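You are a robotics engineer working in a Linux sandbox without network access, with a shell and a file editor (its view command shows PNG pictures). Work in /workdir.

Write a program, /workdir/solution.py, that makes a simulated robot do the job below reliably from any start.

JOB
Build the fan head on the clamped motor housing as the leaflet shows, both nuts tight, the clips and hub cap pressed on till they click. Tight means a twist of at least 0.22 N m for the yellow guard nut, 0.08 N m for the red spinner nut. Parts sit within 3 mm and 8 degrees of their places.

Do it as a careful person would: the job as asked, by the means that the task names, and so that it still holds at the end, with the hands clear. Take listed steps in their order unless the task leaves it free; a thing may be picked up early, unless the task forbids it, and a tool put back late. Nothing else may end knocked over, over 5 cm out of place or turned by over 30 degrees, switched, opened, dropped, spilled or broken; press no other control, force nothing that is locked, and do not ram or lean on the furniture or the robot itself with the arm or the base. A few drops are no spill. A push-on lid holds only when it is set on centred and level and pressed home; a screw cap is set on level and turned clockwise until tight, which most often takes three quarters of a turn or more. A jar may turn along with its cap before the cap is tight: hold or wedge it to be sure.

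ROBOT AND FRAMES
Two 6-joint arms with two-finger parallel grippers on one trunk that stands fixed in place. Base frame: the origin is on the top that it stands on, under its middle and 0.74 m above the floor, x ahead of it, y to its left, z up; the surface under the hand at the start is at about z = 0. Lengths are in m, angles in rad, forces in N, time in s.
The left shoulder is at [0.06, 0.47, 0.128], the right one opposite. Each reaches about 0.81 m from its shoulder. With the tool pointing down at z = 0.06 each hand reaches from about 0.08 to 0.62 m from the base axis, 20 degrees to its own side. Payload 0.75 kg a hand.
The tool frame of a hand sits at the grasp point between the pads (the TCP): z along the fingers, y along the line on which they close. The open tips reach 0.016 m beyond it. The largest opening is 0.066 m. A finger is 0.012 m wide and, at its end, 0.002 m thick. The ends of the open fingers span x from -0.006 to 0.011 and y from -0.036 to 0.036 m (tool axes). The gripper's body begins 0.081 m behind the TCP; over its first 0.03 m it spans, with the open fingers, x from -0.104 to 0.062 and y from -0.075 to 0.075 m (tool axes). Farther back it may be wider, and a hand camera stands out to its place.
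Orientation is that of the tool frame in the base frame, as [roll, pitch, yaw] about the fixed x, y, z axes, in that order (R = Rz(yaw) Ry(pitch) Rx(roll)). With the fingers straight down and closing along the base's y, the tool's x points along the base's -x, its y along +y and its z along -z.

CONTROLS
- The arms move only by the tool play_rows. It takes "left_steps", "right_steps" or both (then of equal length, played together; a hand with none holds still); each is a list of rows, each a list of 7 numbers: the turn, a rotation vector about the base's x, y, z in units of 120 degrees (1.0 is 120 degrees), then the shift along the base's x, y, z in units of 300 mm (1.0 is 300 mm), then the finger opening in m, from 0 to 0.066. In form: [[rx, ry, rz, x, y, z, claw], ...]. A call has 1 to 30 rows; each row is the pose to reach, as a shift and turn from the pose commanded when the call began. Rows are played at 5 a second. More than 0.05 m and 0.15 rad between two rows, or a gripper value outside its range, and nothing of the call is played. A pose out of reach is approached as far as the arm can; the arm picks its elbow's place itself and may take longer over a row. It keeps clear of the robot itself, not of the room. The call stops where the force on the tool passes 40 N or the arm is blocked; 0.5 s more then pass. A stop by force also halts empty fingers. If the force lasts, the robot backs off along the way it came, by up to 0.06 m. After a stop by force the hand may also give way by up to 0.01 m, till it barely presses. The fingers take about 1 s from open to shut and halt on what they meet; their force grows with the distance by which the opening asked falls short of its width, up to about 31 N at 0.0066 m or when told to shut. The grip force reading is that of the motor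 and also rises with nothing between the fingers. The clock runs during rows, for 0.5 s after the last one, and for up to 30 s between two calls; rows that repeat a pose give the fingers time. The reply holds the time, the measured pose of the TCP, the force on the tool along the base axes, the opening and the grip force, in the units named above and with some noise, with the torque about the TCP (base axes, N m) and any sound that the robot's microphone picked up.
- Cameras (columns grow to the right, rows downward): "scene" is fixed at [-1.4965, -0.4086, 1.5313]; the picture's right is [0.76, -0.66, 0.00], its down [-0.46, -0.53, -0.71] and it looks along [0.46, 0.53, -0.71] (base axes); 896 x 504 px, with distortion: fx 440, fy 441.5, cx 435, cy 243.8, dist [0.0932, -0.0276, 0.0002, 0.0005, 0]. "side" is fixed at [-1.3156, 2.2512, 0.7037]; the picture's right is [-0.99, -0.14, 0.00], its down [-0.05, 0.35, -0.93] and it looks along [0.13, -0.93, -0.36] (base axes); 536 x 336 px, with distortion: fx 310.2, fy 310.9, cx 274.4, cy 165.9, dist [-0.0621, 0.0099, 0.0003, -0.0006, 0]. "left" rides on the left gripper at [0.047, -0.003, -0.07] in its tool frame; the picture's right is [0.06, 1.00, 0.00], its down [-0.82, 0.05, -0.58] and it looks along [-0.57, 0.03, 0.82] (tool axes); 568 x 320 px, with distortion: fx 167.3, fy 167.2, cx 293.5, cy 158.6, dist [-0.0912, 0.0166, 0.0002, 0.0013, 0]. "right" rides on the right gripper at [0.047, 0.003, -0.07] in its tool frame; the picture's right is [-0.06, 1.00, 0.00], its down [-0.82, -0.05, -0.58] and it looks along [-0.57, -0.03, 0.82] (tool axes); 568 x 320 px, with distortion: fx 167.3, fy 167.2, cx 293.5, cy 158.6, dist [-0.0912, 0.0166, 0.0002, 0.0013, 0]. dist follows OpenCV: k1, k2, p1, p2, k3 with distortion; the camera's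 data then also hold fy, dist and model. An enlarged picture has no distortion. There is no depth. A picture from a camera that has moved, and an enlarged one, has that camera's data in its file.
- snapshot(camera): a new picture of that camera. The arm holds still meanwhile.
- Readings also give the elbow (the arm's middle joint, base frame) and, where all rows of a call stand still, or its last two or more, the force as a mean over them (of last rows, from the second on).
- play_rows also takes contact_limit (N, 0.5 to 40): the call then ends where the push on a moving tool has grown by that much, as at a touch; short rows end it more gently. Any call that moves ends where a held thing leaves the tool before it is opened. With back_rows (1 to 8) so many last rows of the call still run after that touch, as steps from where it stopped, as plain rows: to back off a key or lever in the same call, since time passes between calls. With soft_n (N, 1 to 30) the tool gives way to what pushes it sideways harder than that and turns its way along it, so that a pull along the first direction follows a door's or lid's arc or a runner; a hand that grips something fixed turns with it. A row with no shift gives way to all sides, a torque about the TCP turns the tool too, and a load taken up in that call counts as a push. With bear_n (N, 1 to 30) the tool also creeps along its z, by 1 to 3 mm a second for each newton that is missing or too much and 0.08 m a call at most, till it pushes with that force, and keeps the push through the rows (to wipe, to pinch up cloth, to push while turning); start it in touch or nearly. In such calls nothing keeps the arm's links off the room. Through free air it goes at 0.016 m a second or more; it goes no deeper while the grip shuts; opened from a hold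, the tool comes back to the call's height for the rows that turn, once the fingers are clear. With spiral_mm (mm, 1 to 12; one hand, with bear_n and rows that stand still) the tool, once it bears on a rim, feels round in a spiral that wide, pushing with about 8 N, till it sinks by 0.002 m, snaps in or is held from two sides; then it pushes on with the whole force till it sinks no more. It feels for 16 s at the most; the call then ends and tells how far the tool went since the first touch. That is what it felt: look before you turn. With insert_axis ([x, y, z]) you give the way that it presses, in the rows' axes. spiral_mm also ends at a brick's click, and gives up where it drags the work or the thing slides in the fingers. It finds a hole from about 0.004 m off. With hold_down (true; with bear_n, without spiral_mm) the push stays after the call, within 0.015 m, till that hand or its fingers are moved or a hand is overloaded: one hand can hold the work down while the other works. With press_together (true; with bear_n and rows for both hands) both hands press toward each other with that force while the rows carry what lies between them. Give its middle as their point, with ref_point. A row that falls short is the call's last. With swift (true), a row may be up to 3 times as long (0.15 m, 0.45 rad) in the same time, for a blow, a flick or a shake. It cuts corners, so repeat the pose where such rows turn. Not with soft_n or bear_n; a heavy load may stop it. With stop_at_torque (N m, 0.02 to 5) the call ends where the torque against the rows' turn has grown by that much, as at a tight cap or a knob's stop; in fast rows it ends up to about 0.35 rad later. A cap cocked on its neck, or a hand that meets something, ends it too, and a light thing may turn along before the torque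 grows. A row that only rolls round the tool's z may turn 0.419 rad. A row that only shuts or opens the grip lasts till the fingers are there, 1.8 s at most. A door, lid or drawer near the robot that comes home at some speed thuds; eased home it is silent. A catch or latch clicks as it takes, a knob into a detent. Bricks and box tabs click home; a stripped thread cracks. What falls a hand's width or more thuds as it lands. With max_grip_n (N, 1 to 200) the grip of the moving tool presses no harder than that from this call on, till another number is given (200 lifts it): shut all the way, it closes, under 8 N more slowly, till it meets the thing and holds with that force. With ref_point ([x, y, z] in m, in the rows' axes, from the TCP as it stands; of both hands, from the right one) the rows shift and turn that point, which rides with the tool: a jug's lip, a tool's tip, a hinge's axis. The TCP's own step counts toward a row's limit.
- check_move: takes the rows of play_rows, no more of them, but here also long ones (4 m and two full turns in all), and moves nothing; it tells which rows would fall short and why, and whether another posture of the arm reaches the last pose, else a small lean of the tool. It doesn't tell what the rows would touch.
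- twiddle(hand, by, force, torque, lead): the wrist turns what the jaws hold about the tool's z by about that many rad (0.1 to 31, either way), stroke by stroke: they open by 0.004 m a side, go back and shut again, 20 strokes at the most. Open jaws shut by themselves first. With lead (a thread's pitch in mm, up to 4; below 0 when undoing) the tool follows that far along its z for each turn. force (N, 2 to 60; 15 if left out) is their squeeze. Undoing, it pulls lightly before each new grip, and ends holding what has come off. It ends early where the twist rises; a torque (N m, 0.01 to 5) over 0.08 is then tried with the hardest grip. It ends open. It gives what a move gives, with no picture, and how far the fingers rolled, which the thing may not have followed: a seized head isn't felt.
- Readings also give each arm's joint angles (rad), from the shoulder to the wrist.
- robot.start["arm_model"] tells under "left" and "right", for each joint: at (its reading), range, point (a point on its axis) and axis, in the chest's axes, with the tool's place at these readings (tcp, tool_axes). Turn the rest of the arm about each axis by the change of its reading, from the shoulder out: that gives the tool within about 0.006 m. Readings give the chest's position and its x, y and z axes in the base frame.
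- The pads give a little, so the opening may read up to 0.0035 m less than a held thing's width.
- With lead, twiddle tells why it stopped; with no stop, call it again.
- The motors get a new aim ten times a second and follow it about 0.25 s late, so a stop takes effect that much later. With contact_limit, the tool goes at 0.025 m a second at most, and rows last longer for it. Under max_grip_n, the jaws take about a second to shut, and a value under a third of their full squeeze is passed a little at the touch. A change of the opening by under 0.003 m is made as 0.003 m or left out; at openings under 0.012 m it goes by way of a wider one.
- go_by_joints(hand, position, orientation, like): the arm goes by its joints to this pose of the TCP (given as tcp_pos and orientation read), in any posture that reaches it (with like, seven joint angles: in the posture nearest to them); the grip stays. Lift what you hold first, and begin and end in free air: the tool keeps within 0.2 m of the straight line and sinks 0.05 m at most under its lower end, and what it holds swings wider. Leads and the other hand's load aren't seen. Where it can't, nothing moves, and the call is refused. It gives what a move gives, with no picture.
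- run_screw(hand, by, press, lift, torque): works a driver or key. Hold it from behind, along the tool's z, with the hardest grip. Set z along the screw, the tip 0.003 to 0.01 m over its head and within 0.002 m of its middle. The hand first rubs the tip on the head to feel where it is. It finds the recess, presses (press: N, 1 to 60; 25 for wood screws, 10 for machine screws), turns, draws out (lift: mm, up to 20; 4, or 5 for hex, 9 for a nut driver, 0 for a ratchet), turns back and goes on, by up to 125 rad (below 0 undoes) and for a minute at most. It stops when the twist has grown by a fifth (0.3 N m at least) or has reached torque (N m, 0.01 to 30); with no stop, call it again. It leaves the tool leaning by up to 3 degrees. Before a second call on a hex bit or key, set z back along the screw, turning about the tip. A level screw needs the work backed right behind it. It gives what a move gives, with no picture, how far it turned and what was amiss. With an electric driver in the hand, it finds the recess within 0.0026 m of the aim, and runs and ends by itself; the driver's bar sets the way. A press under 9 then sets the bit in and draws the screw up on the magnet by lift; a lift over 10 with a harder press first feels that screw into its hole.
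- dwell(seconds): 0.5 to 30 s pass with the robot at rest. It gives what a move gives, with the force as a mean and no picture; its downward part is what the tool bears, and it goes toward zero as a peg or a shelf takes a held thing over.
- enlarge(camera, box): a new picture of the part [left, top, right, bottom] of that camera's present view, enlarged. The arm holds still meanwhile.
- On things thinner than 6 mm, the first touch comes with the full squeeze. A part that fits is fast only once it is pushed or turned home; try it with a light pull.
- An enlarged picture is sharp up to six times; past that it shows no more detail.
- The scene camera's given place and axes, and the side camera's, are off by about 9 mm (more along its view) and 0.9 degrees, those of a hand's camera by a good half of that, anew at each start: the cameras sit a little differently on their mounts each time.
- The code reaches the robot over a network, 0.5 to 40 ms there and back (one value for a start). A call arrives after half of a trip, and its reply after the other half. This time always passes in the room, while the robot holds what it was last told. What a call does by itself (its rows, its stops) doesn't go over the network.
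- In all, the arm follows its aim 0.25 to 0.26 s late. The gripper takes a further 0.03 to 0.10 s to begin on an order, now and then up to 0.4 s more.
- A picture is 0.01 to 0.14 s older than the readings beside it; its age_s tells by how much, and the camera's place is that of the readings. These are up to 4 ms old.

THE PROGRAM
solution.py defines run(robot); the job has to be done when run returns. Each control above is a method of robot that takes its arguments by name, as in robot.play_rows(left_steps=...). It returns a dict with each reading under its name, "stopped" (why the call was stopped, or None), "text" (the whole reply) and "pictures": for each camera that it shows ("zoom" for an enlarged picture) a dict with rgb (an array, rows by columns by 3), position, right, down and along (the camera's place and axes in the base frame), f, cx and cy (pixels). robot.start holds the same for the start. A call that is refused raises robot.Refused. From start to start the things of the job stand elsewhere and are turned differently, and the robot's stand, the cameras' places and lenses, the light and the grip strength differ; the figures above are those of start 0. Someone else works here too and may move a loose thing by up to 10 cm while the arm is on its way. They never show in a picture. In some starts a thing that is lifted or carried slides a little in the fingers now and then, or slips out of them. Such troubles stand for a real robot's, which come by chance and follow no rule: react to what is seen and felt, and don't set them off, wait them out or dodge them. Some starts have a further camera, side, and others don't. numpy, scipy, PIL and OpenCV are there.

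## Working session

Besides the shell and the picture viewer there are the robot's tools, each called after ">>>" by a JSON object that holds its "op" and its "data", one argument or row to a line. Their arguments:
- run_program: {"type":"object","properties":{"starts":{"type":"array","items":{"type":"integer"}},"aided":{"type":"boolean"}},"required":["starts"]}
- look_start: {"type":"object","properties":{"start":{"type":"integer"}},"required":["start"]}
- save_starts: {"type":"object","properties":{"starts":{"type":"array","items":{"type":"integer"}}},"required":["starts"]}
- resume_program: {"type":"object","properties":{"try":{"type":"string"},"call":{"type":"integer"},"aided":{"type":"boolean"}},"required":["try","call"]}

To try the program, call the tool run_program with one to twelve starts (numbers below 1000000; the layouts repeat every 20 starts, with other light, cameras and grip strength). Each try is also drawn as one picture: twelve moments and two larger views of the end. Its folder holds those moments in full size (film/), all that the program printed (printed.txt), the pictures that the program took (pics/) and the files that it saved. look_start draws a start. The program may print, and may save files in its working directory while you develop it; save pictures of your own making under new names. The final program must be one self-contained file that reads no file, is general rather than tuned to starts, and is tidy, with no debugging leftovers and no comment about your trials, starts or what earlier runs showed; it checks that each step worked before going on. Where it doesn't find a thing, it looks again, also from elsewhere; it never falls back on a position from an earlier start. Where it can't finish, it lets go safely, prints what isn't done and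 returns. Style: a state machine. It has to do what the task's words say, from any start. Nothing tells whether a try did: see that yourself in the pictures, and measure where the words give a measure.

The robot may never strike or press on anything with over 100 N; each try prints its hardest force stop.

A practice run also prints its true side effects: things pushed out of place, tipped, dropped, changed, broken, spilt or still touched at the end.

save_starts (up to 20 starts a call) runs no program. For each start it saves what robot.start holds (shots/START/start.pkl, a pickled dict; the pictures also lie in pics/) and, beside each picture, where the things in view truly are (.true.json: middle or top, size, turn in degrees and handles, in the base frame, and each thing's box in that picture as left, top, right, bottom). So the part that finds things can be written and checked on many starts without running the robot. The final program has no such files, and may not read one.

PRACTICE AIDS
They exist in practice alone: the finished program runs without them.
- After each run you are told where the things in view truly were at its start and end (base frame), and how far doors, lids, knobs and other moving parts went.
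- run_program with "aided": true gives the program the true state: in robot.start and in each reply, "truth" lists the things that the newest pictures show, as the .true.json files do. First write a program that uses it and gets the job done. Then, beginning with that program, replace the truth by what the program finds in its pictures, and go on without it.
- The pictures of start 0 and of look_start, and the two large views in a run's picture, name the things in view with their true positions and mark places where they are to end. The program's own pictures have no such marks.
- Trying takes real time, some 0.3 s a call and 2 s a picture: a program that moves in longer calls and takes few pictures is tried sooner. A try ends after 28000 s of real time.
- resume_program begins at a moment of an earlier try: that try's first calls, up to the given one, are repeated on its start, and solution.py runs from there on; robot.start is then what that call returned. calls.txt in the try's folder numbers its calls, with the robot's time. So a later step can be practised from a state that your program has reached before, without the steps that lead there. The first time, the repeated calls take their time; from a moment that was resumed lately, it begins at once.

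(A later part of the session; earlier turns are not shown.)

```bash
cd /workdir; cat src/e_arm.py src/f_bench.py
```

```text
# ---------------------------------------------------------------- moving an arm

class Trouble(Exception):
    """A step did not go as it should."""


def tool_pose(position, facing, lean=0.0):
    """The fingers point down, or lean out by `lean` the way that the camera is facing."""
    return pose(position, pointing_down(facing) @ turn([0, -lean, 0]))


def raised(frame, height):
    return pose(UP * height) @ frame


class Arm:
    """One arm: moves the true tool to true poses in spite of soft, sticking joints."""
    OPEN = 0.066
    UPPER, FORE, HAND, CROOK = 0.306, 0.300, 0.200, 0.197     # links, and the upper arm's bend (rad)
    REACH = 0.596           # shoulder to wrist
    BEHIND = 0.025          # how far the upper arm may swing out beyond its foot
    STIFFNESS = np.array([43.0, 265.0, 227.0, 10.0, 37.0, 10.0]) * 0.8      # N m per rad
    AIM_NOISE = np.diag([0.0007] * 3 + [0.002] * 3) ** 2

    def __init__(self, robot, side, world):
        self.robot, self.side = robot, side
        self.calibration = world.admit(Calibration(robot.start, side))
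        self.chain = self.calibration.chain
        self.lens = View(robot.start['pictures'][side], self.calibration)
        self.lens.rgb, self.heard = None, ''
        self.note(robot.start)
        self.opening, self.held = self.OPEN, None
        # Two sags and six frictions, learnt on the way together with the error of the commanded pose.
        self.give = np.array([0.052, 0.017, 0.0018, 0.032, 0.009, 0.003, 0.0038, 0.0022])
        self.doubt = np.diag(np.r_[[0.003] * 3, [0.006] * 3, 0.12 * self.give[:2], 0.25 * self.give[2:]]) ** 2
        self.commanded = self.chain.forward(self.command(self.angles))[0]

    def note(self, reply):
        rough = np.array(reply[self.side + '_joint angles'])[JOINTS]
        exact = self.chain.solve(tool_reading(reply, self.side), rough)
        self.angles = rough if exact is None or np.abs(exact - rough).max() > 0.01 else exact
        self.width = reply[self.side + '_grip_width']
        self.twist = reply[self.side + '_wrist_torque'][2]
        self.heard += str(reply.get('heard') or '')
        self.lens.angles, self.lens.opening = self.angles, self.width

    @property
    def tool(self):
        return self.calibration.tool(self.angles)

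    # ------------------------------------------------------------ postures

    def polar(self, tool):
        """A tool pose as distance, bearing and height from the shoulder, roll and tilt."""
        x, y = tool[:2, 3] - self.chain.shoulder[:2]
        bearing = math.atan2(y, x)
        axes = turn(-UP * bearing) @ tool[:3, :3]
        tilt = np.cross(-UP, axes[:, 2])
        tilt *= math.asin(min(1.0, length(tilt))) / max(length(tilt), 1e-9)
        roll = yaw_of(turn(-tilt) @ axes @ pointing_down(0).T)
        return np.array([math.hypot(x, y), bearing, tool[2, 3], roll, tilt[0], tilt[1]])

    def from_polar(self, values):
        distance, bearing, height, roll = values[:4]
        position = self.chain.shoulder * [1, 1, 0] + heading(bearing) * distance + UP * height
        return pose(position, turn(UP * bearing) @ turn([values[4], values[5], 0]) @ pointing_down(roll))

    def stretch(self, tool):
        """How far the wrist is from the shoulder, and how far the upper arm swings out sideways behind it."""
        wrist = tool[:3, 3] - self.HAND * tool[:3, 2] - self.chain.shoulder
        reach = length(wrist)
        cosine = (self.UPPER ** 2 + reach ** 2 - self.FORE ** 2) / (2 * self.UPPER * reach)
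        rise = math.asin(wrist[2] / reach) + math.acos(min(1.0, cosine)) + self.CROOK
        return reach, self.UPPER * math.cos(rise) * wrist[1] / length(wrist[:2]) * np.sign(self.chain.shoulder[1])

    def strain(self, tool):
        """How awkward a pose is; infinite if the arm cannot take it."""
        reach, behind = self.stretch(tool)
        if not 0.19 < reach < self.REACH or behind > self.BEHIND + 0.02:
            return math.inf
        roll = abs(self.polar(tool)[3])
        if roll > 2.75:
            return math.inf
        return (max(0, reach - 0.56) / 0.03) ** 2 + (max(0, 0.3 - reach) / 0.1) ** 2 + (max(0, behind) / 0.03) ** 2 + 0.08 * roll ** 2

    def eased(self, tool):
        """The pose, leant as little as brings it within reach and keeps the upper arm in."""
        values = self.polar(tool)
        for _ in range(70):
            reach, behind = self.stretch(tool)
            if reach < self.REACH and behind < self.BEHIND:
                break
            values[5] += -0.01 if reach > 0.5 else 0.01
            tool = self.from_polar(values)
        return tool

    def sweep(self, first, second, stride=0.035):
        """Poses from `first` (left out) to `second`, swept round the shoulder."""
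        start, change = self.polar(first), self.polar(second) - self.polar(first)
        way = max(length(change[:3] * [1, start[0], 1]), 0.25 * (abs(change[1] + change[3]) + length(change[4:])))
        count = max(1, math.ceil(way / stride))
        return [self.from_polar(start + change * i / count) for i in range(1, count + 1)]

    def crossings(self, first, last):
        """Ways from one pose to another: the plain sweep, then with the hand drawn in for the swing."""
        ends = [self.polar(first), self.polar(last)]
        nearer = min(ends[0][0], ends[1][0])
        for radius in (None, nearer, max(nearer - 0.08, 0.22)):
            corners = [first, *(self.from_polar(np.r_[radius, end[1:]]) for end in ends if radius), last]
            yield [self.eased(tool) for tool in [first] + [tool for leg in zip(corners, corners[1:]) for tool in self.sweep(*leg)]]

    # ------------------------------------------------------------ commands

    def slack(self, angles):
        """What `give` is multiplied by to tell each joint's sag and friction in this posture."""
        points = self.chain.forward(angles)[2][:, :2]
        lever = length(points[4] - points[1])
        sag, friction = np.zeros((2, 6, 8))
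        sag[1, 0], sag[2, 1] = lever, length(points[4] - points[2])
        friction[:, 2:] = np.diag([1, lever + 0.156, 1, 1, 1, 1])
        return sag, friction

    def command(self, angles, ways=np.zeros(6)):
        """The command that leaves the joints at `angles` when they come there in the given directions."""
        sag, friction = self.slack(angles)
        return angles - sag @ self.give + ways * (friction @ self.give)

    def play(self, commands, opening, **options):
        """Plays commanded joint angles as rows; tells whether the robot played them to the end."""
        poses, last = [], self.commanded
        for command in commands:
            tool = self.chain.forward(command)[0]
            shift, spin = tool[:3, 3] - last[:3, 3], turn_vector(tool[:3, :3] @ last[:3, :3].T)
            parts = max(1, math.ceil(max(length(shift) / 0.048, length(spin) / 0.145)))
            poses += [pose(last[:3, 3] + shift * i / parts, turn(spin * i / parts) @ last[:3, :3]) for i in range(1, parts + 1)]
            last = tool
        while poses:
            count = min(len(poses), 20 if 30 < len(poses) < 40 else 30)
            batch, poses, origin = poses[:count], poses[count:], self.commanded
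            rows = [[*(turn_vector(tool[:3, :3] @ origin[:3, :3].T) / (2 * math.pi / 3)),
                     *((tool[:3, 3] - origin[:3, 3]) / 0.3), opening] for tool in batch]
            reply = self.robot.play_rows(**{self.side + '_steps': np.array(rows).tolist()}, **options)
            self.note(reply)
            self.commanded, self.opening = batch[-1], opening
            if reply['stopped'] or any('out of reach' in key for key in reply):
                self.lose_command()
                return False
        return True

    def lose_command(self):
        """The robot has changed its aim by itself, so that the arm stays where it is."""
        self.commanded = self.chain.forward(self.command(self.angles))[0]
        self.doubt[:6, :6] += np.diag([0.005] * 3 + [0.02] * 3) ** 2

    def track(self, path, opening=None, free=True):
        """Takes the joints through `path`, each led by its friction, and leaves them at ease."""
        path = np.array([self.angles, *path])
        ways = np.clip(np.diff(path, axis=0) * (len(path) - 1) / 0.0008, -1, 1)
        commands = [self.command(angles, way) for angles, way in zip(path[:-1], [ways[0], *ways])]
        commands += [self.command(path[-1] + left * (path[-2] - path[-1]), ways[-1]) for left in (0.4, 0.1, 0, 0)]
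        done = self.play(commands + [self.command(path[-1])], self.opening if opening is None else opening)
        if done and free:
            self.learn(path, ways[-1])
        return done

    def learn(self, path, ways):
        """Refines sag, friction and the commanded pose from how far the joints ended off their aim."""
        tool, jacobian, _ = self.chain.forward(path[-1])
        sag, friction = self.slack(path[-1])
        back = np.linalg.inv(jacobian)
        slopes = np.hstack([back[:, :3], back[:, 3:] @ tool[:3, :3], sag - ways[:, None] * friction])
        stuck = (np.abs(ways) < 1) | (np.abs(path[-1] - path[max(0, len(path) - 4)]) < 0.003)
        noise = back @ self.AIM_NOISE @ back.T + np.diag(0.0004 + stuck * 2 * (friction @ self.give)) ** 2
        travel = min(np.abs(path[-1] - path[0]).max(), 1.0)
        self.doubt[:6, :6] += np.diag([0.0001 + 0.0005 * travel] * 3 + [0.0002 + 0.0015 * travel] * 3) ** 2
        misses = self.angles - path[-1]
        weights = np.linalg.inv(slopes @ self.doubt @ slopes.T + noise)
        gain = self.doubt @ slopes.T @ weights / max(1.0, misses @ weights @ misses / 40)
        step = gain @ misses
        self.doubt -= gain @ slopes @ self.doubt
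        self.commanded = pose(self.commanded[:3, 3] + step[:3], self.commanded[:3, :3] @ turn(step[3:6]))
        self.give = np.maximum(self.give + step[6:], 0.0005)

    def follow(self, tools, **options):
        path = [self.angles]
        for tool in tools:
            path.append(self.calibration.angles_for(tool, path[-1]))
            if path[-1] is None:
                raise Trouble(f'the {self.side} arm cannot reach a place on its way')
        return self.track(path[1:], **options)

    def glide(self, tool, stride=0.01, **options):
        return self.follow(self.sweep(self.tool, tool, stride), **options)

    def trim(self, goal, point, within=0.0003):
        """With the wrist alone, brings a point that rides with the tool right above its place at `goal`."""
        for _ in range(5):
            tool = self.tool
            miss = np.r_[(apply(goal, point) - apply(tool, point))[:2], turn_vector(goal[:3, :3] @ tool[:3, :3].T)[2]]
            if length(miss * [1, 1, 0.1]) < within:
                break
            jacobian = self.chain.forward(self.angles + self.calibration.value[:6])[1][:, 3:]
            slopes = np.vstack([(jacobian[:3] - cross_matrix(tool[:3, :3] @ point) @ jacobian[3:])[:2], jacobian[5]])
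            self.track([self.angles + np.r_[0, 0, 0, np.clip(np.linalg.solve(slopes, miss), -0.03, 0.03)]])

    def feel_down(self, goal, careful=0.0):
        """Lowers the tool to `goal` or till it sinks no more, in shorter steps while it is more than `careful` above it."""
        gap = self.tool[2, 3] - goal[2, 3]
        while gap > 0.001:
            self.glide(raised(goal, max(gap - (0.0055 if gap > careful else 0.009), -0.003)), 0.004, free=False)
            before, gap = gap, self.tool[2, 3] - goal[2, 3]
            if gap > before - 0.001:
                break

    def push(self, force):
        """Bears down with about this force from where the hand is; 0 leaves it at ease."""
        bend = self.chain.forward(self.angles)[1][2] * -force / self.STIFFNESS
        return self.play([self.command(self.angles + bend)] * 2, self.opening)

    def press(self, most):
        """Bears down harder and harder till something clicks; tells whether it did."""
        self.heard = ''
        for force in range(8, most + 1, 4):
            if not self.push(force) or 'snap' in self.heard:
                break
        self.push(0)
        return 'snap' in self.heard

    def roll(self, angle, drop=0.0, **options):
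        """Turns the last joint to `angle` while the shoulder lets the hand sink by `drop`."""
        change = np.array([0, -drop / self.chain.forward(self.angles)[1][2, 1], 0, 0, 0, angle - self.angles[5]])
        count = max(1, math.ceil(abs(change[5]) / 0.14))
        ways = np.sign(change) * [0, 0.7, 0, 0, 0, 1]
        return self.play([self.command(self.angles + change * i / count, ways) for i in range(1, count + 1)], self.opening, **options)

    def wind(self, angle):
        """Winds the last joint's command on by a small angle; tells the twist that resists."""
        self.play([self.chain.solve(self.commanded, self.angles) + np.eye(6)[5] * angle] * 2, self.opening)
        return self.twist

    def set_fingers(self, opening):
        reply = self.robot.play_rows(**{self.side + '_steps': [[0.0] * 6 + [opening]] * 3})
        self.opening = opening
        self.note(reply)

    # ------------------------------------------------------------ pictures

    def picture(self, box=None):
        if box is None:
            picture = self.robot.snapshot(camera=self.side)['pictures'][self.side]
        else:
            picture = self.robot.enlarge(camera=self.side, box=[float(edge) for edge in box])['pictures']['zoom']
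        exact = self.chain.solve(camera_pose(picture) @ inverse(self.calibration.drawn_mount), self.angles)
        return View(picture, self.calibration, self.angles if exact is None else exact, self.width)

    def close_up(self, pixels, zoom=6.0):
        """A picture, enlarged by `zoom` at most, that takes in the given pixels."""
        size = np.array([self.lens.width, self.lens.height], float)
        low, high = np.clip(pixels.min(0), 0, size), np.clip(pixels.max(0), 0, size)
        span = size * np.clip((1.08 * (high - low) / size).max(), 1 / np.clip(zoom, 1, 6), 1)
        corner = np.clip((low + high - span) / 2, 0, size - span)
        return self.picture(np.r_[corner, corner + span])

# ---------------------------------------------------------------- the bench: what is on it, and ways across it

class Part:
    """One thing on the bench; `thing` is where it rests, and None while it is held or not found."""

    def __init__(self, shape, step=0, base=None, at=(0.0, 0.0)):
        self.shape, self.step, self.base, self.thing = shape, step, base, None
        self.place = shape.fit and level_pose(*at, shape.fit.z, shape.fit.yaw)
        self.mounted = base is None
        self.last_seen = None

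    @property
    def seat(self):
        """Where it is to end."""
        frame = self.thing.frame if self.mounted else self.base.seat @ self.place
        return level_pose(*frame[:3, 3], yaw_of(frame))

    @property
    def lodged(self):
        """Whether it sits on its mate, home or not."""
        offset = self.thing.position - self.seat[:3, 3]
        return length(offset[:2]) < 0.003 and -0.003 < offset[2] < self.shape.fit.mouth


class Held:
    """A part in a hand, kept in the camera's axes."""

    def __init__(self, part, arm):
        self.part, self.shape, self.calibration = part, part.shape, arm.calibration
        self.in_camera = inverse(arm.lens.camera) @ part.thing.frame

    @property
    def in_tool(self):
        return self.calibration.mount @ self.in_camera

    def fills(self, width):
        """Whether the part may be what keeps the fingers this far apart."""
        return -0.003 < width - self.shape.hold.width < 0.003

    def hull(self):
        return apply(self.in_tool, [(x + ring * math.cos(angle), y + ring * math.sin(angle), low)
                                    for x, y, radius, low, _ in self.shape.bulk for ring in np.arange(radius, 0, -0.02)
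                                    for angle in np.linspace(0, 2 * math.pi, 3 + int(ring / 0.004), endpoint=False)])


class Obstacle:
    def __init__(self, shape, frame):
        self.shape, self.position, self.back = shape, frame[:3, 3].tolist(), inverse(frame)


def clearance(points, obstacles, enough=0.03):
    """The least gap between the points and the obstacles, if it is less than `enough`."""
    gap, columns = enough, np.ascontiguousarray(points.T)
    low, high = columns.min(1).tolist(), columns.max(1).tolist()
    for obstacle in obstacles:
        (x, y, z), shape = obstacle.position, obstacle.shape
        span, top = 1.3 * shape.size + gap, z + shape.top + gap
        if low[0] - span < x < high[0] + span and low[1] - span < y < high[1] + span and low[2] < top:
            near = (columns[2] < top) & ((columns[0] - x) ** 2 + (columns[1] - y) ** 2 < span ** 2)
            if near.any():
                gap = min(gap, shape.distance(apply(obstacle.back, points[near])).min())
    return gap


def headroom(points, obstacles):
    """The least gap that the points leave to the obstacles as they go straight up."""
    return clearance((points + np.arange(0.015, 0.13, 0.015)[:, None, None] * UP).reshape(-1, 3), obstacles)


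class Bench:
    ROOM = 0.02     # kept between a travelling hand and everything else

    def __init__(self, robot, parts):
        self.world = World()
        self.arms = [Arm(robot, side, self.world) for side in ('left', 'right')]
        self.parts = parts

    def put(self, part, frame, **doubts):
        part.thing = self.world.admit(Thing(part.shape, frame, **doubts))

    def mate(self, part, frame):
        """Notes that the part sits on its base, about at `frame`."""
        base = part.base.thing
        self.put(part, inverse(base.frame) @ frame, base=base, shift=0.0007, rise=0.0025, tilt=0.02, spin=0.04)

    @staticmethod
    def forget(part):
        if part.thing:
            part.last_seen, part.thing = part.thing.position, None

    def obstacles(self, *but):
        known = [part for part in self.parts if part.thing and part not in but]
        return [Obstacle(Stand(), np.eye(4))] + [Obstacle(part.shape, part.thing.frame) for part in known]

    @staticmethod
    def hull(arm, opening=0.0):
        points = Fingers(max(opening, arm.width)).hull()
        return points if arm.held is None else np.vstack([points, arm.held.hull()])

    def viewpoint(self, arm, target, height, facing=None, slant=0.42):
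        """An easy pose from which the camera sees the point `target`, the finger tips `height` above it."""
        bearing = arm.polar(pose(target))[1]
        obstacles, hull = self.obstacles(), self.hull(arm)
        options = []
        for extra in (0, 0.03, 0.06, 0.1):
            for swing in np.arange(-2.4, 2.5, 0.4):
                back = heading(bearing + swing) * (math.tan(slant) * (0.086 + height + extra) - 0.047)
                upright = tool_pose(target - back + UP * (height + extra + Fingers.tip), bearing + swing)
                tool = arm.eased(upright)
                gap = clearance(apply(tool, hull), obstacles)
                wish = 0 if facing is None else 3 * wrap(bearing + swing - facing) ** 2
                lean = length(step_between(upright, tool)[3:])
                options.append((arm.strain(tool) + wish + 30 * extra + 20 * lean ** 2 + 1000 * max(0, self.ROOM - gap), tool))
        return min(options, key=RATING)[1]

    def travel(self, arm, goal, opening=None):
        """Takes the hand up, across and down to `goal`, high enough to clear loose parts wherever they are."""
        start, obstacles, hull = arm.tool, self.obstacles(), self.hull(arm, opening or 0.0)
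        loose = [part for part in self.parts if not (part.mounted and part.thing) and not (arm.held and arm.held.part is part)]
        clutter = max([0.02] + [min(part.shape.top, 0.09) for part in loose])
        best = (-math.inf, None)
        for height in np.arange(min(start[2, 3], goal[2, 3]), 0.36, 0.02):
            first, last = (raised(tool, max(0, height - tool[2, 3])) for tool in (start, goal))
            for bends, across in enumerate(arm.crossings(first, last)):
                gaps = [min(points[:, 2].min() - clutter, clearance(points, obstacles))
                        for points in (apply(tool, hull) for tool in across)]
                merit = min(min(gaps), self.ROOM) - 0.0004 * bends
                if merit > best[0] and all(arm.stretch(tool)[0] < arm.REACH + 0.002 for tool in across):
                    best = (merit, first, across, last)
                if min(gaps) >= self.ROOM or min(gaps[0], gaps[-1]) == min(gaps):
                    break
            if best[0] > self.ROOM - 0.001:
                break
        if best[0] < 0.004:
            raise Trouble(f'the {arm.side} arm has no free way')
        _, first, across, last = best
        up = [arm.eased(tool) for tool in arm.sweep(start, first, 0.02)[:-1]]
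        down = [arm.eased(tool) for tool in arm.sweep(last, goal, 0.02)[:-1]] + [goal] if last[2, 3] > goal[2, 3] else []
        if not arm.follow(up + across[not first[2, 3] > start[2, 3]:] + down, opening=opening):
            raise Trouble(f'the {arm.side} arm was stopped on its way')

    def park(self, arm):
        place = arm.chain.shoulder * [1, 0.9, 0] + [0.26, 0, 0.21]
        if length(arm.tool[:3, 3] - place) > 0.03:
            self.travel(arm, tool_pose(place, 0.0))

    def make_way(self, arm):
        for other in self.arms:
            if other is not arm:
                self.park(other)
```

```bash
cd /workdir; cat src/g_eyes.py src/h_plan.py
```

```text
# ---------------------------------------------------------------- looking

class Eyes:
    """Finds and measures things with the hand cameras."""
    # Lookouts of the left hand (x, y, facing, lean), mirrored for the right; they are tried a round at a time.
    LOOKOUTS = [[(0.27, 0.10, 0.0, 0.5), (0.20, 0.20, 0.0, 0.0), (0.37, 0.27, 0.0, 0.0), (0.30, 0.10, -1.57, 0.0)],
                [(0.30, 0.32, 1.4, 0.0), (0.22, 0.30, -1.57, 0.0), (0.36, 0.10, 0.0, 0.15), (0.25, 0.16, -0.4, 0.65)]]
    LOOKOUT_HEIGHT = 0.28
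    # How far a held part may move: along the pads, across them and up, then about these axes (nan: by its sag).
    GRIPPED = (0.0007, 0.0007, 0.0004, 0.004, 0.004, 0.04)
    STAYED = (0.00015, 0.00015, 0.00015, 0.003, 0.003, 0.004)
    SLID = (0.0006, 0.0003, 0.002, math.nan, 0.025, 0.06)
    KNOCKED = (0.0015, 0.0003, 0.002, math.nan, 0.1, 0.06)

    def __init__(self, bench):
        self.bench, self.world = bench, bench.world

    def hiders(self, arm, view, subject, margin=0.0):
        """Tests for the points, in the camera's axes, that the fingers, a held part or other things hide."""
        camera = view.camera
        blocks = [(Fingers(view.opening), arm.calibration.mount, 0.0006 + margin / 2)]
        blocks += [(other.shape, other.back @ camera, margin) for other in self.bench.obstacles(subject)]
        if arm.held and arm.held.part is not subject:
            blocks.append((arm.held.shape, inverse(arm.held.in_camera), margin))
        return [lambda spots, shape=shape, back=back, extra=extra: shape.hide(back[:3, 3], apply(back, spots), extra)
                for shape, back, extra in blocks]

    def sight(self, arm, part, guesses):
        """Fits the part to one new close-up, from each guess (its frame in the camera's axes, and the spread)."""
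        hiders, pixels = self.hiders(arm, arm.lens, part), []
        for frame, spread in guesses:
            edges = Edges(arm.lens, part.shape, frame, hiders)
            play = 2.5 * np.sqrt(np.einsum('ijk,kl,ijl->ij', edges.motion, spread, edges.motion)) + 3
            pixels += [edges.pixels - play, edges.pixels + play] * (len(edges) >= 10)
        if not pixels:
            return []
        zoom = EDGE_NOISE * length(guesses[0][0][:3, 3]) / arm.lens.focal[0] / part.shape.rough
        view = arm.close_up(np.vstack(pixels), zoom)
        hiders = self.hiders(arm, view, part)
        sightings = [Sighting(view, part.shape, frame, spread, hiders) for frame, spread in guesses]
        return [sighting for sighting in sightings if sighting.convincing]

    def record(self, sighting, thing):
        self.world.record(sighting, thing)
        self.world.solve()

    def look(self, arm, part):
        """Measures a resting part from where the hand is; tells whether it was seen where it should be."""
        sightings = self.sight(arm, part, [self.world.expect(arm.lens, part.thing)])
        if sightings:
            self.record(sightings[0], part.thing)
        return bool(sightings)

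    def look_at_fingers(self, arm):
        """Finds how the camera sits on the hand."""
        frame, spread = self.world.expect(arm.lens, None)
        fingers = Fingers(arm.width)
        pixels = Edges(arm.lens, fingers, frame).pixels
        sighting = Sighting(arm.close_up(np.vstack([pixels - 12, pixels + 12])), fingers, frame, spread)
        if sighting.convincing:
            self.record(sighting, None)
        return sighting.convincing

    def regard(self, arm, *changes):
        """Measures the held part anew; of the ways in which it may have moved, a later one has to fit clearly better."""
        held = arm.held
        tool = inverse(held.in_tool)
        pads = apply(tool, (0.003, 0, Fingers.tip - held.shape.hold.depth / 2))
        carry = carry_step(level_pose(*pads, math.atan2(-tool[0, 1], tool[1, 1])))
        spreads = [np.diag(np.where(np.isnan(change), held.shape.hold.sag, change)) ** 2 for change in changes]
        best = None
        for sighting in self.sight(arm, held.part, [(held.in_camera, carry @ spread @ carry.T) for spread in spreads]):
            if best is None or sighting.count > 1.15 * best.count + 2:
                best = sighting
        if best:
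            held.in_camera = best.frame
        return best is not None

    def spot(self, arm, view, part):
        """Looks closely at the places where a whole picture hints at the part; tells whether one of them is it."""
        shape, others = part.shape, self.bench.obstacles(part)
        chart = Chart(view, shape.cue, self.hiders(arm, view, part, 0.004))
        places = (place for place in chart.peaks(np.clip(shape.size, 0.02, 0.06))
                  if clearance(np.array([[*place, 0.005]]), others) > 0.002)
        turns = math.ceil((shape.period or 0) / 0.36) or 1
        for x, y in itertools.islice(places, 3):
            frames = [level_pose(x, y, 0, (shape.period or 0) * (i - turns // 2) / turns) for i in range(turns)]
            sightings = self.sight(arm, part, [self.world.expect_at(arm.lens, frame, 0.002 + 0.06 * shape.size, 0.1) for frame in frames])
            best = max(sightings, key=lambda sighting: sighting.share * sighting.count, default=None)
            if best and best.certain:
                seen = best.view.camera @ best.frame
                eye = best.view.camera[:3, 3]
                foot = eye + (seen[:3, 3] - eye) * eye[2] / (eye[2] - seen[2, 3])
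                if clearance(foot[None] + UP * 0.005, others) > 0.004:
                    self.bench.put(part, level_pose(*foot, yaw_of(seen)), shift=0.05)
                    self.record(best, part.thing)
                    return True
        return False

    def lookouts(self, near):
        """Arms and poses to search from; those round the point `near` come first."""
        if near is not None:
            target = near * [1, 1, 0]
            arm = min(self.bench.arms, key=lambda arm: length(target - arm.chain.shoulder))
            for swing in (0.0, 1.5, -1.5):
                yield arm, self.bench.viewpoint(arm, target, 0.2, arm.polar(pose(target))[1] + swing, slant=0.2)
        arms = sorted(self.bench.arms, key=lambda arm: abs(arm.tool[1, 3]))
        for lookouts in self.LOOKOUTS:
            for arm in arms:
                side = np.sign(arm.chain.shoulder[1])
                for x, y, facing, lean in lookouts:
                    yield arm, arm.eased(tool_pose((x, side * y, self.LOOKOUT_HEIGHT), side * facing, lean))
            arms.reverse()

    def search(self, parts):
        """Looks from one place after another till all these parts are found."""
        parts = [part for part in parts if part.thing is None]
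        if not parts:
            return
        for arm, tool in self.lookouts(parts[0].last_seen):
            self.bench.make_way(arm)
            self.bench.travel(arm, tool, opening=arm.OPEN)
            view, missed = arm.picture(), set()
            for part in parts:
                if part.thing is None and part.shape.name not in missed and not self.spot(arm, view, part):
                    missed.add(part.shape.name)
            if not missed:
                return
        raise Trouble('not found: ' + ', '.join(sorted(missed)))

    def calibrate(self, arm, housing, guards):
        """Looks at the housing and the nearest guard from several sides, which tells how the arm truly stands."""
        guard = min(guards, key=lambda part: length(part.thing.position - arm.chain.shoulder))
        self.bench.make_way(arm)
        seen = 0
        for part, height, swing in ((guard, 0.15, 0), (housing, 0.12, -0.9), (housing, 0.08, 0.9), (guard, 0.11, 1.2), (guard, 0.11, -1.2)):
            target = part.thing.position + UP * part.shape.top / 2
            self.bench.travel(arm, self.bench.viewpoint(arm, target, height, arm.polar(pose(target))[1] + swing))
            seen += self.look(arm, guard) + self.look(arm, housing)
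        return seen >= 5

# ---------------------------------------------------------------- choosing parts, arms and grips

class Station:
    """A place where a part is taken or left, with what stands round it and the height that it is come to from."""
    LEANS = (0.0, 0.15, -0.15, 0.3, -0.3, 0.45, -0.45, 0.62, -0.62)
    FACINGS = 24

    def __init__(self, shape, frame, obstacles, seat=False):
        self.shape, self.frame, self.seat = shape, frame, seat
        middle = apply(frame, [UP * shape.top / 2])
        self.obstacles = [other for other in obstacles if clearance(middle, [other]) > 0]
        self.hull = Fingers(shape.hold.width + 0.006 if seat else shape.hold.opening).hull()
        self.rise = shape.fit.clear + 0.004 if seat else 0.02
        self.known = {}

    def grips(self):
        """Poses of the tool, in the part's frame, that grip it. A nut's upright grip has it on the wrist's axis."""
        hold = self.shape.hold
        corners = [(x, 0, Fingers.tip) for x in (Fingers.far, Fingers.near)]
        for lean in self.LEANS:
            pad = np.array([0.0 if self.shape.fit.thread and not lean else 0.0033, 0, Fingers.tip - hold.depth / 2])
            tool = tool_pose((0, 0, 0), 0.0, lean)
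            tool[:3, 3] = -apply(tool, pad) * [1, 1, 0] + UP * (hold.floor - apply(tool, corners)[:, 2].min())
            for facing in np.arange(self.FACINGS) * 2 * math.pi / self.FACINGS:
                if not (hold.out and abs(wrap(facing - math.pi / 4, math.pi / 2)) < 0.3):
                    for side in (-1, 1) if hold.out else (0,):
                        yield lean, side, facing, level_pose(0, 0, 0, facing) @ tool @ pose((0, side * hold.out, 0))

    def strain(self, arm, tool):
        strain = arm.strain(tool)
        return strain if strain == math.inf else max(strain, arm.strain(raised(tool, self.rise))) + 12 * (1 + tool[2, 2])

    def crowding(self, tool):
        points = apply(tool, self.hull)
        gap = min(clearance(points + UP * 0.002, self.obstacles), points[self.hull[:, 2] < -0.02, 2].min())
        if gap > 0.001:
            gap = min(gap, headroom(points, self.obstacles))
        return 5 * math.exp(-gap / 0.005) if gap > 0.001 else math.inf

    def easiest(self, arm, options):
        """Of options (kind, tool pose, choice), the effort and choice of each kind's easiest."""
        best = {}
        for strain, kind, tool, choice in sorted(((self.strain(arm, option[1]), *option) for option in options), key=RATING):
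            to_beat = best.get(kind, (math.inf,))[0]
            if strain + 0.2 < to_beat:
                effort = strain + self.crowding(tool)
                if effort < to_beat:
                    best[kind] = effort, choice
        return best

    def ways(self, arm, keyed):
        """The easiest grip of each kind; grips of one kind differ only by a turn that the part may be given."""
        if (arm, keyed) not in self.known:
            self.known[arm, keyed] = self.easiest(arm, [
                ((lean, side, keyed and round(wrap(facing + 0.001, keyed), 2)), self.frame @ grip, grip)
                for lean, side, facing, grip in self.grips() if not (lean and self.seat and self.shape.fit.thread)])
        return self.known[arm, keyed]

    def best_turn(self, arm):
        """The effort and turn with which the arm best leaves here what it holds."""
        period = self.seat and self.shape.keyed or 2 * math.pi / self.FACINGS
        turns = [level_pose(0, 0, 0, period * i) for i in range(round(2 * math.pi / period))]
        options = [(None, self.frame @ turned @ inverse(arm.held.in_tool), turned) for turned in turns]
        return self.easiest(arm, options).get(None, (math.inf, None))


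class Move:
    """Taking a part with one arm and grip from one station to another."""

    def __init__(self, effort=math.inf, part=None, arm=None, grip=None, source=None, station=None):
        self.effort, self.part, self.arm, self.grip, self.source, self.station = effort, part, arm, grip, source, station

    def __lt__(self, other):
        return self.effort < other.effort


class Planner:
    DETOUR = 4.0    # effort of setting a part down and gripping it anew
    SPOTS = [(x, y) for x in np.arange(0.10, 0.5, 0.04) for y in np.arange(-0.36, 0.37, 0.04)]

    def __init__(self, bench):
        self.bench = bench

    def scene(self, part):
        """What stands on the bench when this part's turn has come."""
        earlier = [other for other in self.bench.parts if other.step < part.step and not other.mounted]
        return self.bench.obstacles(part, *earlier) + [Obstacle(other.shape, other.seat) for other in earlier]

    def source(self, part, later=False):
        return Station(part.shape, part.thing.frame, self.scene(part) if later else self.bench.obstacles(part))

    def seat(self, part):
        return Station(part.shape, part.seat, self.scene(part), seat=True)

    def ease(self, station):
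        """The effort of the easiest grip there."""
        return min((effort for arm in self.bench.arms for effort, _ in station.ways(arm, None).values()), default=math.inf)

    def route(self, part, source, station):
        keyed = part.shape.keyed if station.seat else None
        moves = [Move(effort + station.ways(arm, keyed)[kind][0], part, arm, grip, source, station)
                 for arm in self.bench.arms for kind, (effort, grip) in source.ways(arm, keyed).items()
                 if kind in station.ways(arm, keyed)]
        return min(moves, default=Move())

    def spots(self, part, arms):
        """Free places on the bench, now and later; those that the given arms reach best come first."""
        shape, obstacles = part.shape, self.bench.obstacles(part) + self.scene(part)
        ring = np.array([heading(angle) * shape.size + UP * z for angle in np.arange(0, 6.28, 0.4) for z in (0.005, 0.05, 0.09)])
        rated = []
        for spot in self.SPOTS:
            gap = clearance(ring + [*spot, 0], obstacles, 0.07)
            if gap > 0.03 and clearance(np.array([[*spot, 0.005]]), obstacles, 2 * shape.size) > shape.size:
                reaches = [length(spot - arm.chain.shoulder[:2]) for arm in arms]
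                rated.append((sum(max(0, reach - 0.5, 0.34 - reach) for reach in reaches) - gap, spot))
        return [Station(shape, level_pose(*spot, 0), obstacles) for _, spot in sorted(rated, key=RATING)[:8]]

    def detour(self, part, source, seat):
        """The best move to a free place from which the part can then be taken to its seat."""
        takers, givers = ([arm for arm in self.bench.arms if station.ways(arm, None)] for station in (source, seat))
        teams = [[arm] for arm in takers if arm in givers] or [self.bench.arms]
        best = Move()
        for team in teams if takers else []:
            for station in self.spots(part, team)[:8 // len(teams)]:
                move = self.route(part, source, station)
                if move < best:
                    move.effort += self.DETOUR + self.route(part, station, seat).effort
                    best = min(best, move)
        return best

    def plan(self, part):
        source, seat = self.source(part), self.seat(part)
        move = self.route(part, source, seat)
        return move if move.effort < self.ease(source) + self.DETOUR + 1 else min(move, self.detour(part, source, seat))

    def allot(self, parts):
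        """Gives like parts those of their places that suit them best; returns the part to take next."""
        lodged = [part for part in parts if part.lodged]
        if lodged or len(parts) == 1:
            return (lodged or parts)[0]
        places, seats = [part.place for part in parts], [self.seat(part) for part in parts]
        efforts = [[min(self.route(part, source, seat).effort, 2 * self.DETOUR) + length((source.frame - seat.frame)[:2, 3]) ** 2
                    for seat in seats] for part, source in zip(parts, map(self.source, parts))]
        order = min(itertools.permutations(range(len(parts))), key=lambda order: sum(row[i] for row, i in zip(efforts, order)))
        for part, i in zip(parts, order):
            part.place = places[i]
        return min(((row[i], part) for part, row, i in zip(parts, efforts, order)), key=RATING)[1]

    def clear_up(self, parts):
        """A move for one of these parts that would be hard to get at when its turn has come, if there is one."""
        for part in parts:
            source = self.source(part)
            if self.ease(self.source(part, later=True)) > self.ease(source) + self.DETOUR / 2:
                move = self.detour(part, source, self.seat(part))
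                if move.part:
                    return move
        return None

    def stowage(self, arm):
        """The best free place to set down what the arm holds."""
        options = [(station.best_turn(arm)[0], station) for station in self.spots(arm.held.part, [arm])]
        effort, station = min(options, key=RATING, default=(math.inf, None))
        if effort == math.inf:
            raise Trouble(f'there is no free place for the {arm.held.shape.name}')
        return station
```

```bash
cd /workdir; cat src/i_job.py; cat dev/x4.py dev/mk.sh dev/lg.sh
```

```text
# ---------------------------------------------------------------- the job

class Job:
    """The state machine: each state is a method that does one step, checks it and returns the next state."""
    ATTEMPTS = 8        # troubles and detours allowed for one part
    STROKE = 2.6        # the wrist rolls from minus this to plus this

    def __init__(self, robot):
        self.leaflet, self.housing = Part(Leaflet()), Part(Housing())
        motor, self.rear = Part(Motor(), 1, self.housing), Part(RearGuard(), 2, self.housing)
        rotor, self.front = Part(Rotor(), 4, motor), Part(FrontGuard(), 6, self.rear)
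        pins = [heading((quarter + 0.5) * math.pi / 2)[:2] * RearGuard.pin_ring for quarter in range(4)]
        self.parts = [motor, self.rear, Part(GuardNut(), 3, self.housing), rotor, Part(SpinnerNut(), 5, rotor), self.front,
                      *(Part(Clip(), 7, self.rear, pin) for pin in pins), Part(HubCap(), 8, self.front)]
        self.landmarks = [self.housing, self.rear, rotor, self.front]
        self.robot, self.bench = robot, Bench(robot, [self.leaflet, self.housing, *self.parts])
        self.eyes, self.planner = Eyes(self.bench), Planner(self.bench)
        self.uncalibrated = list(self.bench.arms)
        self.move, self.turned, self.fastened = None, np.eye(4), False
        self.attempts = 0

    def run(self):
        state = self.survey
        while state:
            try:
                state = state()
            except (Trouble, self.robot.Refused, np.linalg.LinAlgError) as trouble:
                print(f'{state.__name__}: {trouble}')
                self.attempts += 3 if state in (self.survey, self.choose) else 1
                state = self.recover if self.attempts < 2 * self.ATTEMPTS else self.finish

    # ------------------------------------------------------------ what the states share

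    @property
    def arm(self):
        return self.move.arm

    @property
    def part(self):
        return self.move.part

    @property
    def target(self):
        return (self.part.seat if self.move.station.seat else self.move.station.frame) @ self.turned

    @property
    def height(self):
        """How far the held part is above its target."""
        return (self.arm.tool @ self.arm.held.in_tool)[2, 3] - self.target[2, 3]

    def aim(self, height):
        """The pose of the tool that holds the part at this height above its target."""
        return raised(self.target, height) @ inverse(self.arm.held.in_tool)

    def check_hold(self, *changes):
        if not self.arm.held.fills(self.arm.width):
            raise Trouble(f'the {self.part.shape.name} is not in the fingers')
        self.eyes.regard(self.arm, *(changes or (Eyes.STAYED, Eyes.SLID)))

    def take_bearings(self):
        """Measures the newest large thing of the fan from where the hand is."""
        self.eyes.look(self.arm, [part for part in self.landmarks if part.mounted][-1])

    # ------------------------------------------------------------ finding and choosing

    def survey(self):
        """Finds the large things and calibrates both arms on them."""
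        for arm in self.uncalibrated:
            self.eyes.look_at_fingers(arm)
        self.eyes.search([self.leaflet, self.housing, self.front, self.rear])
        for arm in sorted(self.uncalibrated, key=lambda arm: abs(arm.tool[1, 3])):
            if not self.eyes.calibrate(arm, self.housing, [self.front, self.rear]):
                self.bench.forget(self.front)
                self.bench.forget(self.rear)
                raise Trouble(f'the {arm.side} camera did not see the housing and a guard well')
            self.uncalibrated.remove(arm)
        return self.choose

    def choose(self):
        left = [part for part in self.parts if not part.mounted]
        if not left or self.attempts >= self.ATTEMPTS:
            return self.finish
        self.eyes.search(sorted(left, key=lambda part: -part.shape.size))
        due = self.planner.allot([part for part in left if part.step == left[0].step])
        small = [part for part in left if part not in (self.rear, self.front)]
        move = (due is self.rear and self.planner.clear_up(small)) or self.planner.plan(due)
        if move.part is None:
            self.bench.forget(due)
            raise Trouble(f'no hand can take the {due.shape.name} to its seat')
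        self.move = move
        return self.approach

    # ------------------------------------------------------------ picking up

    def approach(self):
        """Comes down to just above the part, and makes sure on the way that it is still there."""
        arm, part, shape = self.arm, self.part, self.part.shape
        proud = shape.top - shape.hold.floor
        self.bench.make_way(arm)
        self.bench.travel(arm, arm.eased(raised(part.thing.frame @ self.move.grip, 0.035 + max(proud, 0.4 * shape.size))), shape.hold.opening)
        if self.eyes.look(arm, part):
            arm.glide(raised(part.thing.frame @ self.move.grip, min(proud, 0.012) + 0.006))
            if self.eyes.look(arm, part):
                return self.grasp
        self.bench.forget(part)
        raise Trouble(f'the {shape.name} is not where it was')

    def grasp(self):
        arm, part = self.arm, self.part
        for _ in range(2):
            goal = part.thing.frame @ self.move.grip
            arm.glide(goal, 0.005)
            miss = arm.tool[:3, 3] - goal[:3, 3]
            if length(miss) < 0.0018:
                break
        if length(miss) > 0.0035:
            self.bench.forget(part)
            raise Trouble(f'the fingers did not get down to the {part.shape.name}')
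        arm.set_fingers(0.0)
        lodged = part.lodged
        arm.held = Held(part, arm)
        self.bench.forget(part)
        self.check_hold(Eyes.GRIPPED, Eyes.KNOCKED)
        if lodged and self.move.station.seat and (part.shape.fit.thread or part.shape.fit.snaps):
            return self.fasten
        return self.lift

    def lift(self):
        """Lifts the part, sideways out from under the fan if need be."""
        arm, hold = self.arm, self.part.shape.hold
        hull, obstacles = self.bench.hull(arm), self.move.source.obstacles
        away = (arm.tool[:3, 3] - self.housing.thing.position) * [1, 1, 0]
        outs = [pose(away / length(away) * shift) @ raised(arm.tool, 0.012) for shift in (0, 0.02, 0.04, 0.06)]
        out = max(outs, key=lambda tool: min(0.01, headroom(apply(tool, hull), obstacles)))
        if out is not outs[0] and arm.tool[2, 3] < self.rear.seat[2, 3]:
            arm.glide(outs[0])
            arm.glide(out)
        arm.glide(arm.eased(raised(arm.tool, 0.02 + 0.45 * hold.out)))
        self.check_hold()
        return self.carry

    # ------------------------------------------------------------ putting in place

    def carry(self):
        arm, station = self.arm, self.move.station
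        effort, self.turned = station.best_turn(arm)
        if effort == math.inf:
            self.turned = np.eye(4)
            raise Trouble(f'the {self.part.shape.name} cannot be put in place as it is held')
        self.bench.travel(arm, arm.eased(self.aim(station.rise + 0.012)))
        self.check_hold()
        self.fastened = False
        return self.insert if station.seat else self.set_down

    def set_down(self):
        self.attempts += 1
        self.arm.glide(self.aim(0.005))
        self.arm.feel_down(self.aim(-0.001))
        return self.release

    def insert(self):
        """Lines the part up over its mate and lowers it; where it sits up on a rim, tries again a little aside."""
        arm, fit = self.arm, self.part.shape.fit
        changes = [Eyes.STAYED, Eyes.SLID]
        for aside in [np.zeros(3)] * 2 + [heading(angle) * 0.0012 for angle in (0, 3.14, 1.57, 4.71)]:
            arm.glide(self.aim(fit.mouth + 0.005))
            self.check_hold(*changes)
            self.take_bearings()
            hover = pose(aside) @ self.aim(max(self.height, fit.mouth + 0.003))
            if length(step_between(hover, arm.tool) * [1, 1, 1, 0.1, 0.1, 0.1]) > 0.0025:
                arm.glide(raised(hover, 0.002), 0.003)
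            arm.trim(hover, arm.held.in_tool[:3, 3], 0.0005)
            arm.feel_down(pose(aside) @ self.aim(fit.rest), fit.mouth - fit.rest - 0.003)
            if self.height < fit.rest + (0.003 if fit.snaps else 0.002):
                return self.fasten
            changes = [Eyes.STAYED, Eyes.SLID, Eyes.KNOCKED]
        raise Trouble(f'the {self.part.shape.name} does not go on')

    def fasten(self):
        fit = self.part.shape.fit
        self.fastened = not (fit.thread or fit.snaps)
        return self.screw if fit.thread else self.press if fit.snaps else self.release

    def press(self):
        self.fastened = self.arm.press(20)
        return self.release

    def tamp(self):
        """Presses the part home with the shut finger tips, which bear more than a grip does."""
        arm, shape = self.arm, self.part.shape
        axes = arm.tool[:3, :3]
        tips = np.array([np.clip(0.004 - 0.02 * axes[2, 0], Fingers.far, Fingers.near), 0, Fingers.tip])
        goal = pose(self.part.thing.position + UP * shape.top - axes @ tips, axes)
        arm.set_fingers(0.0)
        arm.glide(raised(goal, 0.005))
        arm.trim(goal, tips, 0.0007)
        arm.feel_down(raised(goal, -0.002))
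        self.fastened = arm.press(32)
        self.bench.mate(self.part, self.target)
        arm.glide(arm.eased(raised(arm.tool, 0.016)))
        arm.set_fingers(shape.hold.opening)
        return self.verify

    def screw(self):
        """Runs the nut down stroke by stroke, with a new grip for each, and tightens it."""
        arm, shape = self.arm, self.part.shape
        thread, height = shape.fit.thread, min(self.height, shape.fit.rest)
        grip_height = -(inverse(arm.held.in_tool)[2, 3])
        sense = -np.sign(arm.chain.forward(arm.angles)[1][5, 5])
        for _ in range(math.ceil(shape.fit.rest / thread.pitch * math.pi / self.STROKE) + 4):
            start = arm.angles[5]
            ran_free = arm.roll(sense * self.STROKE, thread.pitch * abs(sense * self.STROKE - start) / (2 * math.pi), stop_at_torque=thread.snug)
            height = max(0.0, height - thread.pitch * abs(arm.angles[5] - start) / (2 * math.pi))
            if not ran_free and self.tighten(sense):
                self.fastened = True
                break
            arm.push(0)
            arm.set_fingers(shape.hold.opening)
            arm.track([np.r_[arm.angles[:5], angle] for angle in np.linspace(arm.angles[5], -sense * self.STROKE, 40)[1:]])
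            goal = tool_pose(self.target[:3, 3] + UP * (height - grip_height), yaw_of(arm.tool) + math.pi)
            if length(goal[:3, 3] - arm.tool[:3, 3]) > 0.0025:
                arm.glide(goal)
            arm.trim(goal, (0, 0, Fingers.tip), 0.0008)
            arm.set_fingers(0.0)
            if not arm.held.fills(arm.width):
                raise Trouble(f'the {shape.name} is not in the fingers')
        arm.push(0)
        return self.release

    def tighten(self, sense):
        """Winds the wrist on in small steps; tells whether the twist rose as high as it has to."""
        arm, thread = self.arm, self.part.shape.fit.thread
        twists = [0.0]
        while len(twists) < 16 and np.mean(twists[-2:]) < thread.aim and abs(arm.angles[5]) < self.STROKE + 0.15:
            twists.append(arm.wind(sense * 0.02))
        return max(np.convolve(twists, [0.5, 0.5])) > thread.enough

    def release(self):
        arm, part, shape = self.arm, self.part, self.part.shape
        frame = arm.tool @ arm.held.in_tool
        arm.set_fingers(min(shape.hold.width + 0.008, arm.OPEN))
        arm.held = None
        if self.move.station.seat:
            height = 0.0 if self.fastened else np.clip(frame[2, 3] - self.target[2, 3], 0.002, shape.fit.mouth)
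            self.bench.mate(part, level_pose(*self.target[:3, 3] + UP * height, yaw_of(frame)))
        else:
            self.bench.put(part, level_pose(*frame[:2, 3], 0.0, yaw_of(frame)), shift=0.002, spin=0.06)
        arm.glide(arm.eased(raised(arm.tool, max(shape.top - shape.hold.floor, 0.3 * shape.size) + 0.012)))
        if self.move.station.seat and shape.fit.snaps and not self.fastened and self.eyes.look(arm, part):
            return self.tamp
        return self.verify

    def verify(self):
        """Looks whether the part has stayed where it was left, and whether that is its place."""
        arm, part = self.arm, self.part
        seen = self.eyes.look(arm, part)
        for swing in (0.9, -0.9):
            if not seen:
                target = part.thing.position + UP * part.shape.top
                self.bench.travel(arm, self.bench.viewpoint(arm, target, 0.06, arm.polar(pose(target))[1] + swing), arm.OPEN)
                seen = self.eyes.look(arm, part)
        if not seen:
            self.bench.forget(part)
            raise Trouble(f'the {part.shape.name} is not where it was left')
        if self.move.station.seat:
            miss, lean = part.thing.position - part.seat[:3, 3], length(part.thing.frame[:2, 2])
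            if not self.fastened or length(miss[:2]) > 0.0025 or miss[2] > 0.002 or lean > 0.07:
                raise Trouble(f'the {part.shape.name} is not home')
            part.mounted, self.attempts = True, 0
        return self.choose

    # ------------------------------------------------------------ when something is amiss, and at the end

    def recover(self):
        """Sets down what is still held, to grip it anew, or else takes the open hand up and away."""
        if self.move is None:
            return self.survey if self.uncalibrated else self.choose
        arm = self.arm
        arm.push(0)
        if arm.held and arm.held.fills(arm.width):
            self.move.station = self.planner.stowage(arm)
            return self.carry
        if arm.held:
            self.part.last_seen, arm.held = arm.tool[:3, 3], None
        arm.set_fingers(max(arm.opening, self.part.shape.hold.opening))
        arm.glide(arm.eased(raised(arm.tool, 0.04)))
        self.move = None
        return self.choose

    def finish(self):
        for arm in self.bench.arms:
            try:
                if arm.held:
                    arm.feel_down(raised(arm.tool, -(arm.tool @ arm.held.in_tool)[2, 3]), 0.36)
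                    arm.set_fingers(arm.OPEN)
                    arm.held = None
                self.bench.park(arm)
            except (Trouble, self.robot.Refused) as trouble:
                print(trouble)
        left = [part.shape.name for part in self.parts if not part.mounted]
        print('Not mounted: ' + ', '.join(left) if left else 'The fan head is built.')


def run(robot):
    Job(robot).run()

def _force(a): return np.array(ROBOT.last[a.side + '_contact_force'])
STATE = ['']
def _wrap_arm(name, show):
    f = getattr(Arm, name)
    def g(a, *args, **k):
        r = f(a, *args, **k); show(a, r, *args, **k); return r
    setattr(Arm, name, g)
def _h(): return 'h %.1f' % (JOB.height * 1e3) if JOB.move and JOB.arm.held and STATE[0] in ('insert', 'set_down', 'press', 'screw') else ''
_wrap_arm('glide', lambda a, r, goal, *x, **k: log('  glide', _h(), 'miss', (a.tool[:3, 3] - goal[:3, 3]) * 1e3, step_between(goal, a.tool)[3:] * 1e3, 'F', _force(a), 'w %.1f' % (a.width * 1e3)))
_wrap_arm('trim', lambda a, r, goal, point, *x, **k: log('  trim', _h(), 'miss', (apply(a.tool, point) - apply(goal, point)) * 1e3, step_between(goal, a.tool)[3:] * 1e3, 'F', _force(a)))
_wrap_arm('push', lambda a, r, f: log('  push', f, _h(), 'F', _force(a), a.heard[-8:], 'w %.1f' % (a.width * 1e3)))
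_wrap_arm('roll', lambda a, r, *x, **k: log('  roll', r, _h(), 'q %.2f' % a.angles[5], 'T', a.twist, 'F', _force(a), 'w %.1f' % (a.width * 1e3)))
_wrap_arm('wind', lambda a, r, *x, **k: log('  wind', 'q %.3f' % a.angles[5], 'T', a.twist))
_wrap_arm('set_fingers', lambda a, r, o: log('  fingers %.1f' % (a.width * 1e3)))
def _wrap_state(name):
    f = getattr(Job, name)
    def g(j):
        STATE[0] = name
        if name in ('choose', 'insert', 'screw', 'press'): checkpoint(j, '%03d_%s' % (ROBOT.n, name))
        log('STATE', name, j.move and j.part.shape.name if name != 'choose' else '')
        try: r = f(j)
        except Trouble as e: log('TROUBLE', name, e); raise
        if name == 'choose' and r == j.approach:
            m = j.move; log('MOVE', m.part.shape.name, m.arm.side, 'effort %.1f' % m.effort, 'from', m.part.thing.position * 1e3, 'to', 'seat' if m.station.seat else m.station.frame[:2, 3] * 1e3, 'lean %.2f' % math.asin(m.grip[2, 0]))
        if name in ('grasp', 'lift', 'carry') and j.arm.held: t = j.arm.held.in_tool; log('  held', t[:3, 3] * 1e3, t[:3, 2] * 1e3)
        if name == 'verify' and j.move.station.seat: log('HOME', j.part.shape.name, (j.part.thing.position - (j.part.base.seat @ j.part.place)[:3, 3]) * 1e3, j.part.thing.frame[:2, 2] * 1e3)
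        return r
    g.__name__ = name; setattr(Job, name, g)
for _n in 'survey choose approach grasp lift carry set_down insert press tamp screw release verify recover finish'.split(): _wrap_state(_n)
def main(robot):
    global JOB
    if RESUME:
        JOB = restore(RESUME); name = RESUME[:-4].split('_')[-1]; JOB.survey = getattr(JOB, name); JOB.run()
    else:
        JOB = Job(robot); JOB.run()
# usage: mk.sh [checkpoint-path]
cd /workdir; (cat src/*.py dev/devlib.py dev/x4.py; echo "RESUME = '$1'") > solution.py; python3 -c "import solution"
# usage: lg.sh rundir from to [grep -v pattern]
awk -F'[][ ]' -v a=$2 -v b=$3 '$2>=a && $2<=b' /workdir/runs/$1*/log.txt | sed 's/^\[\([0-9]*\) [0-9]*\]/\1/; s/  */ /g; s/\[ /[/g; s/ \]/]/g' | grep -vE "${4:-NOTHING}" | cut -c1-170
```

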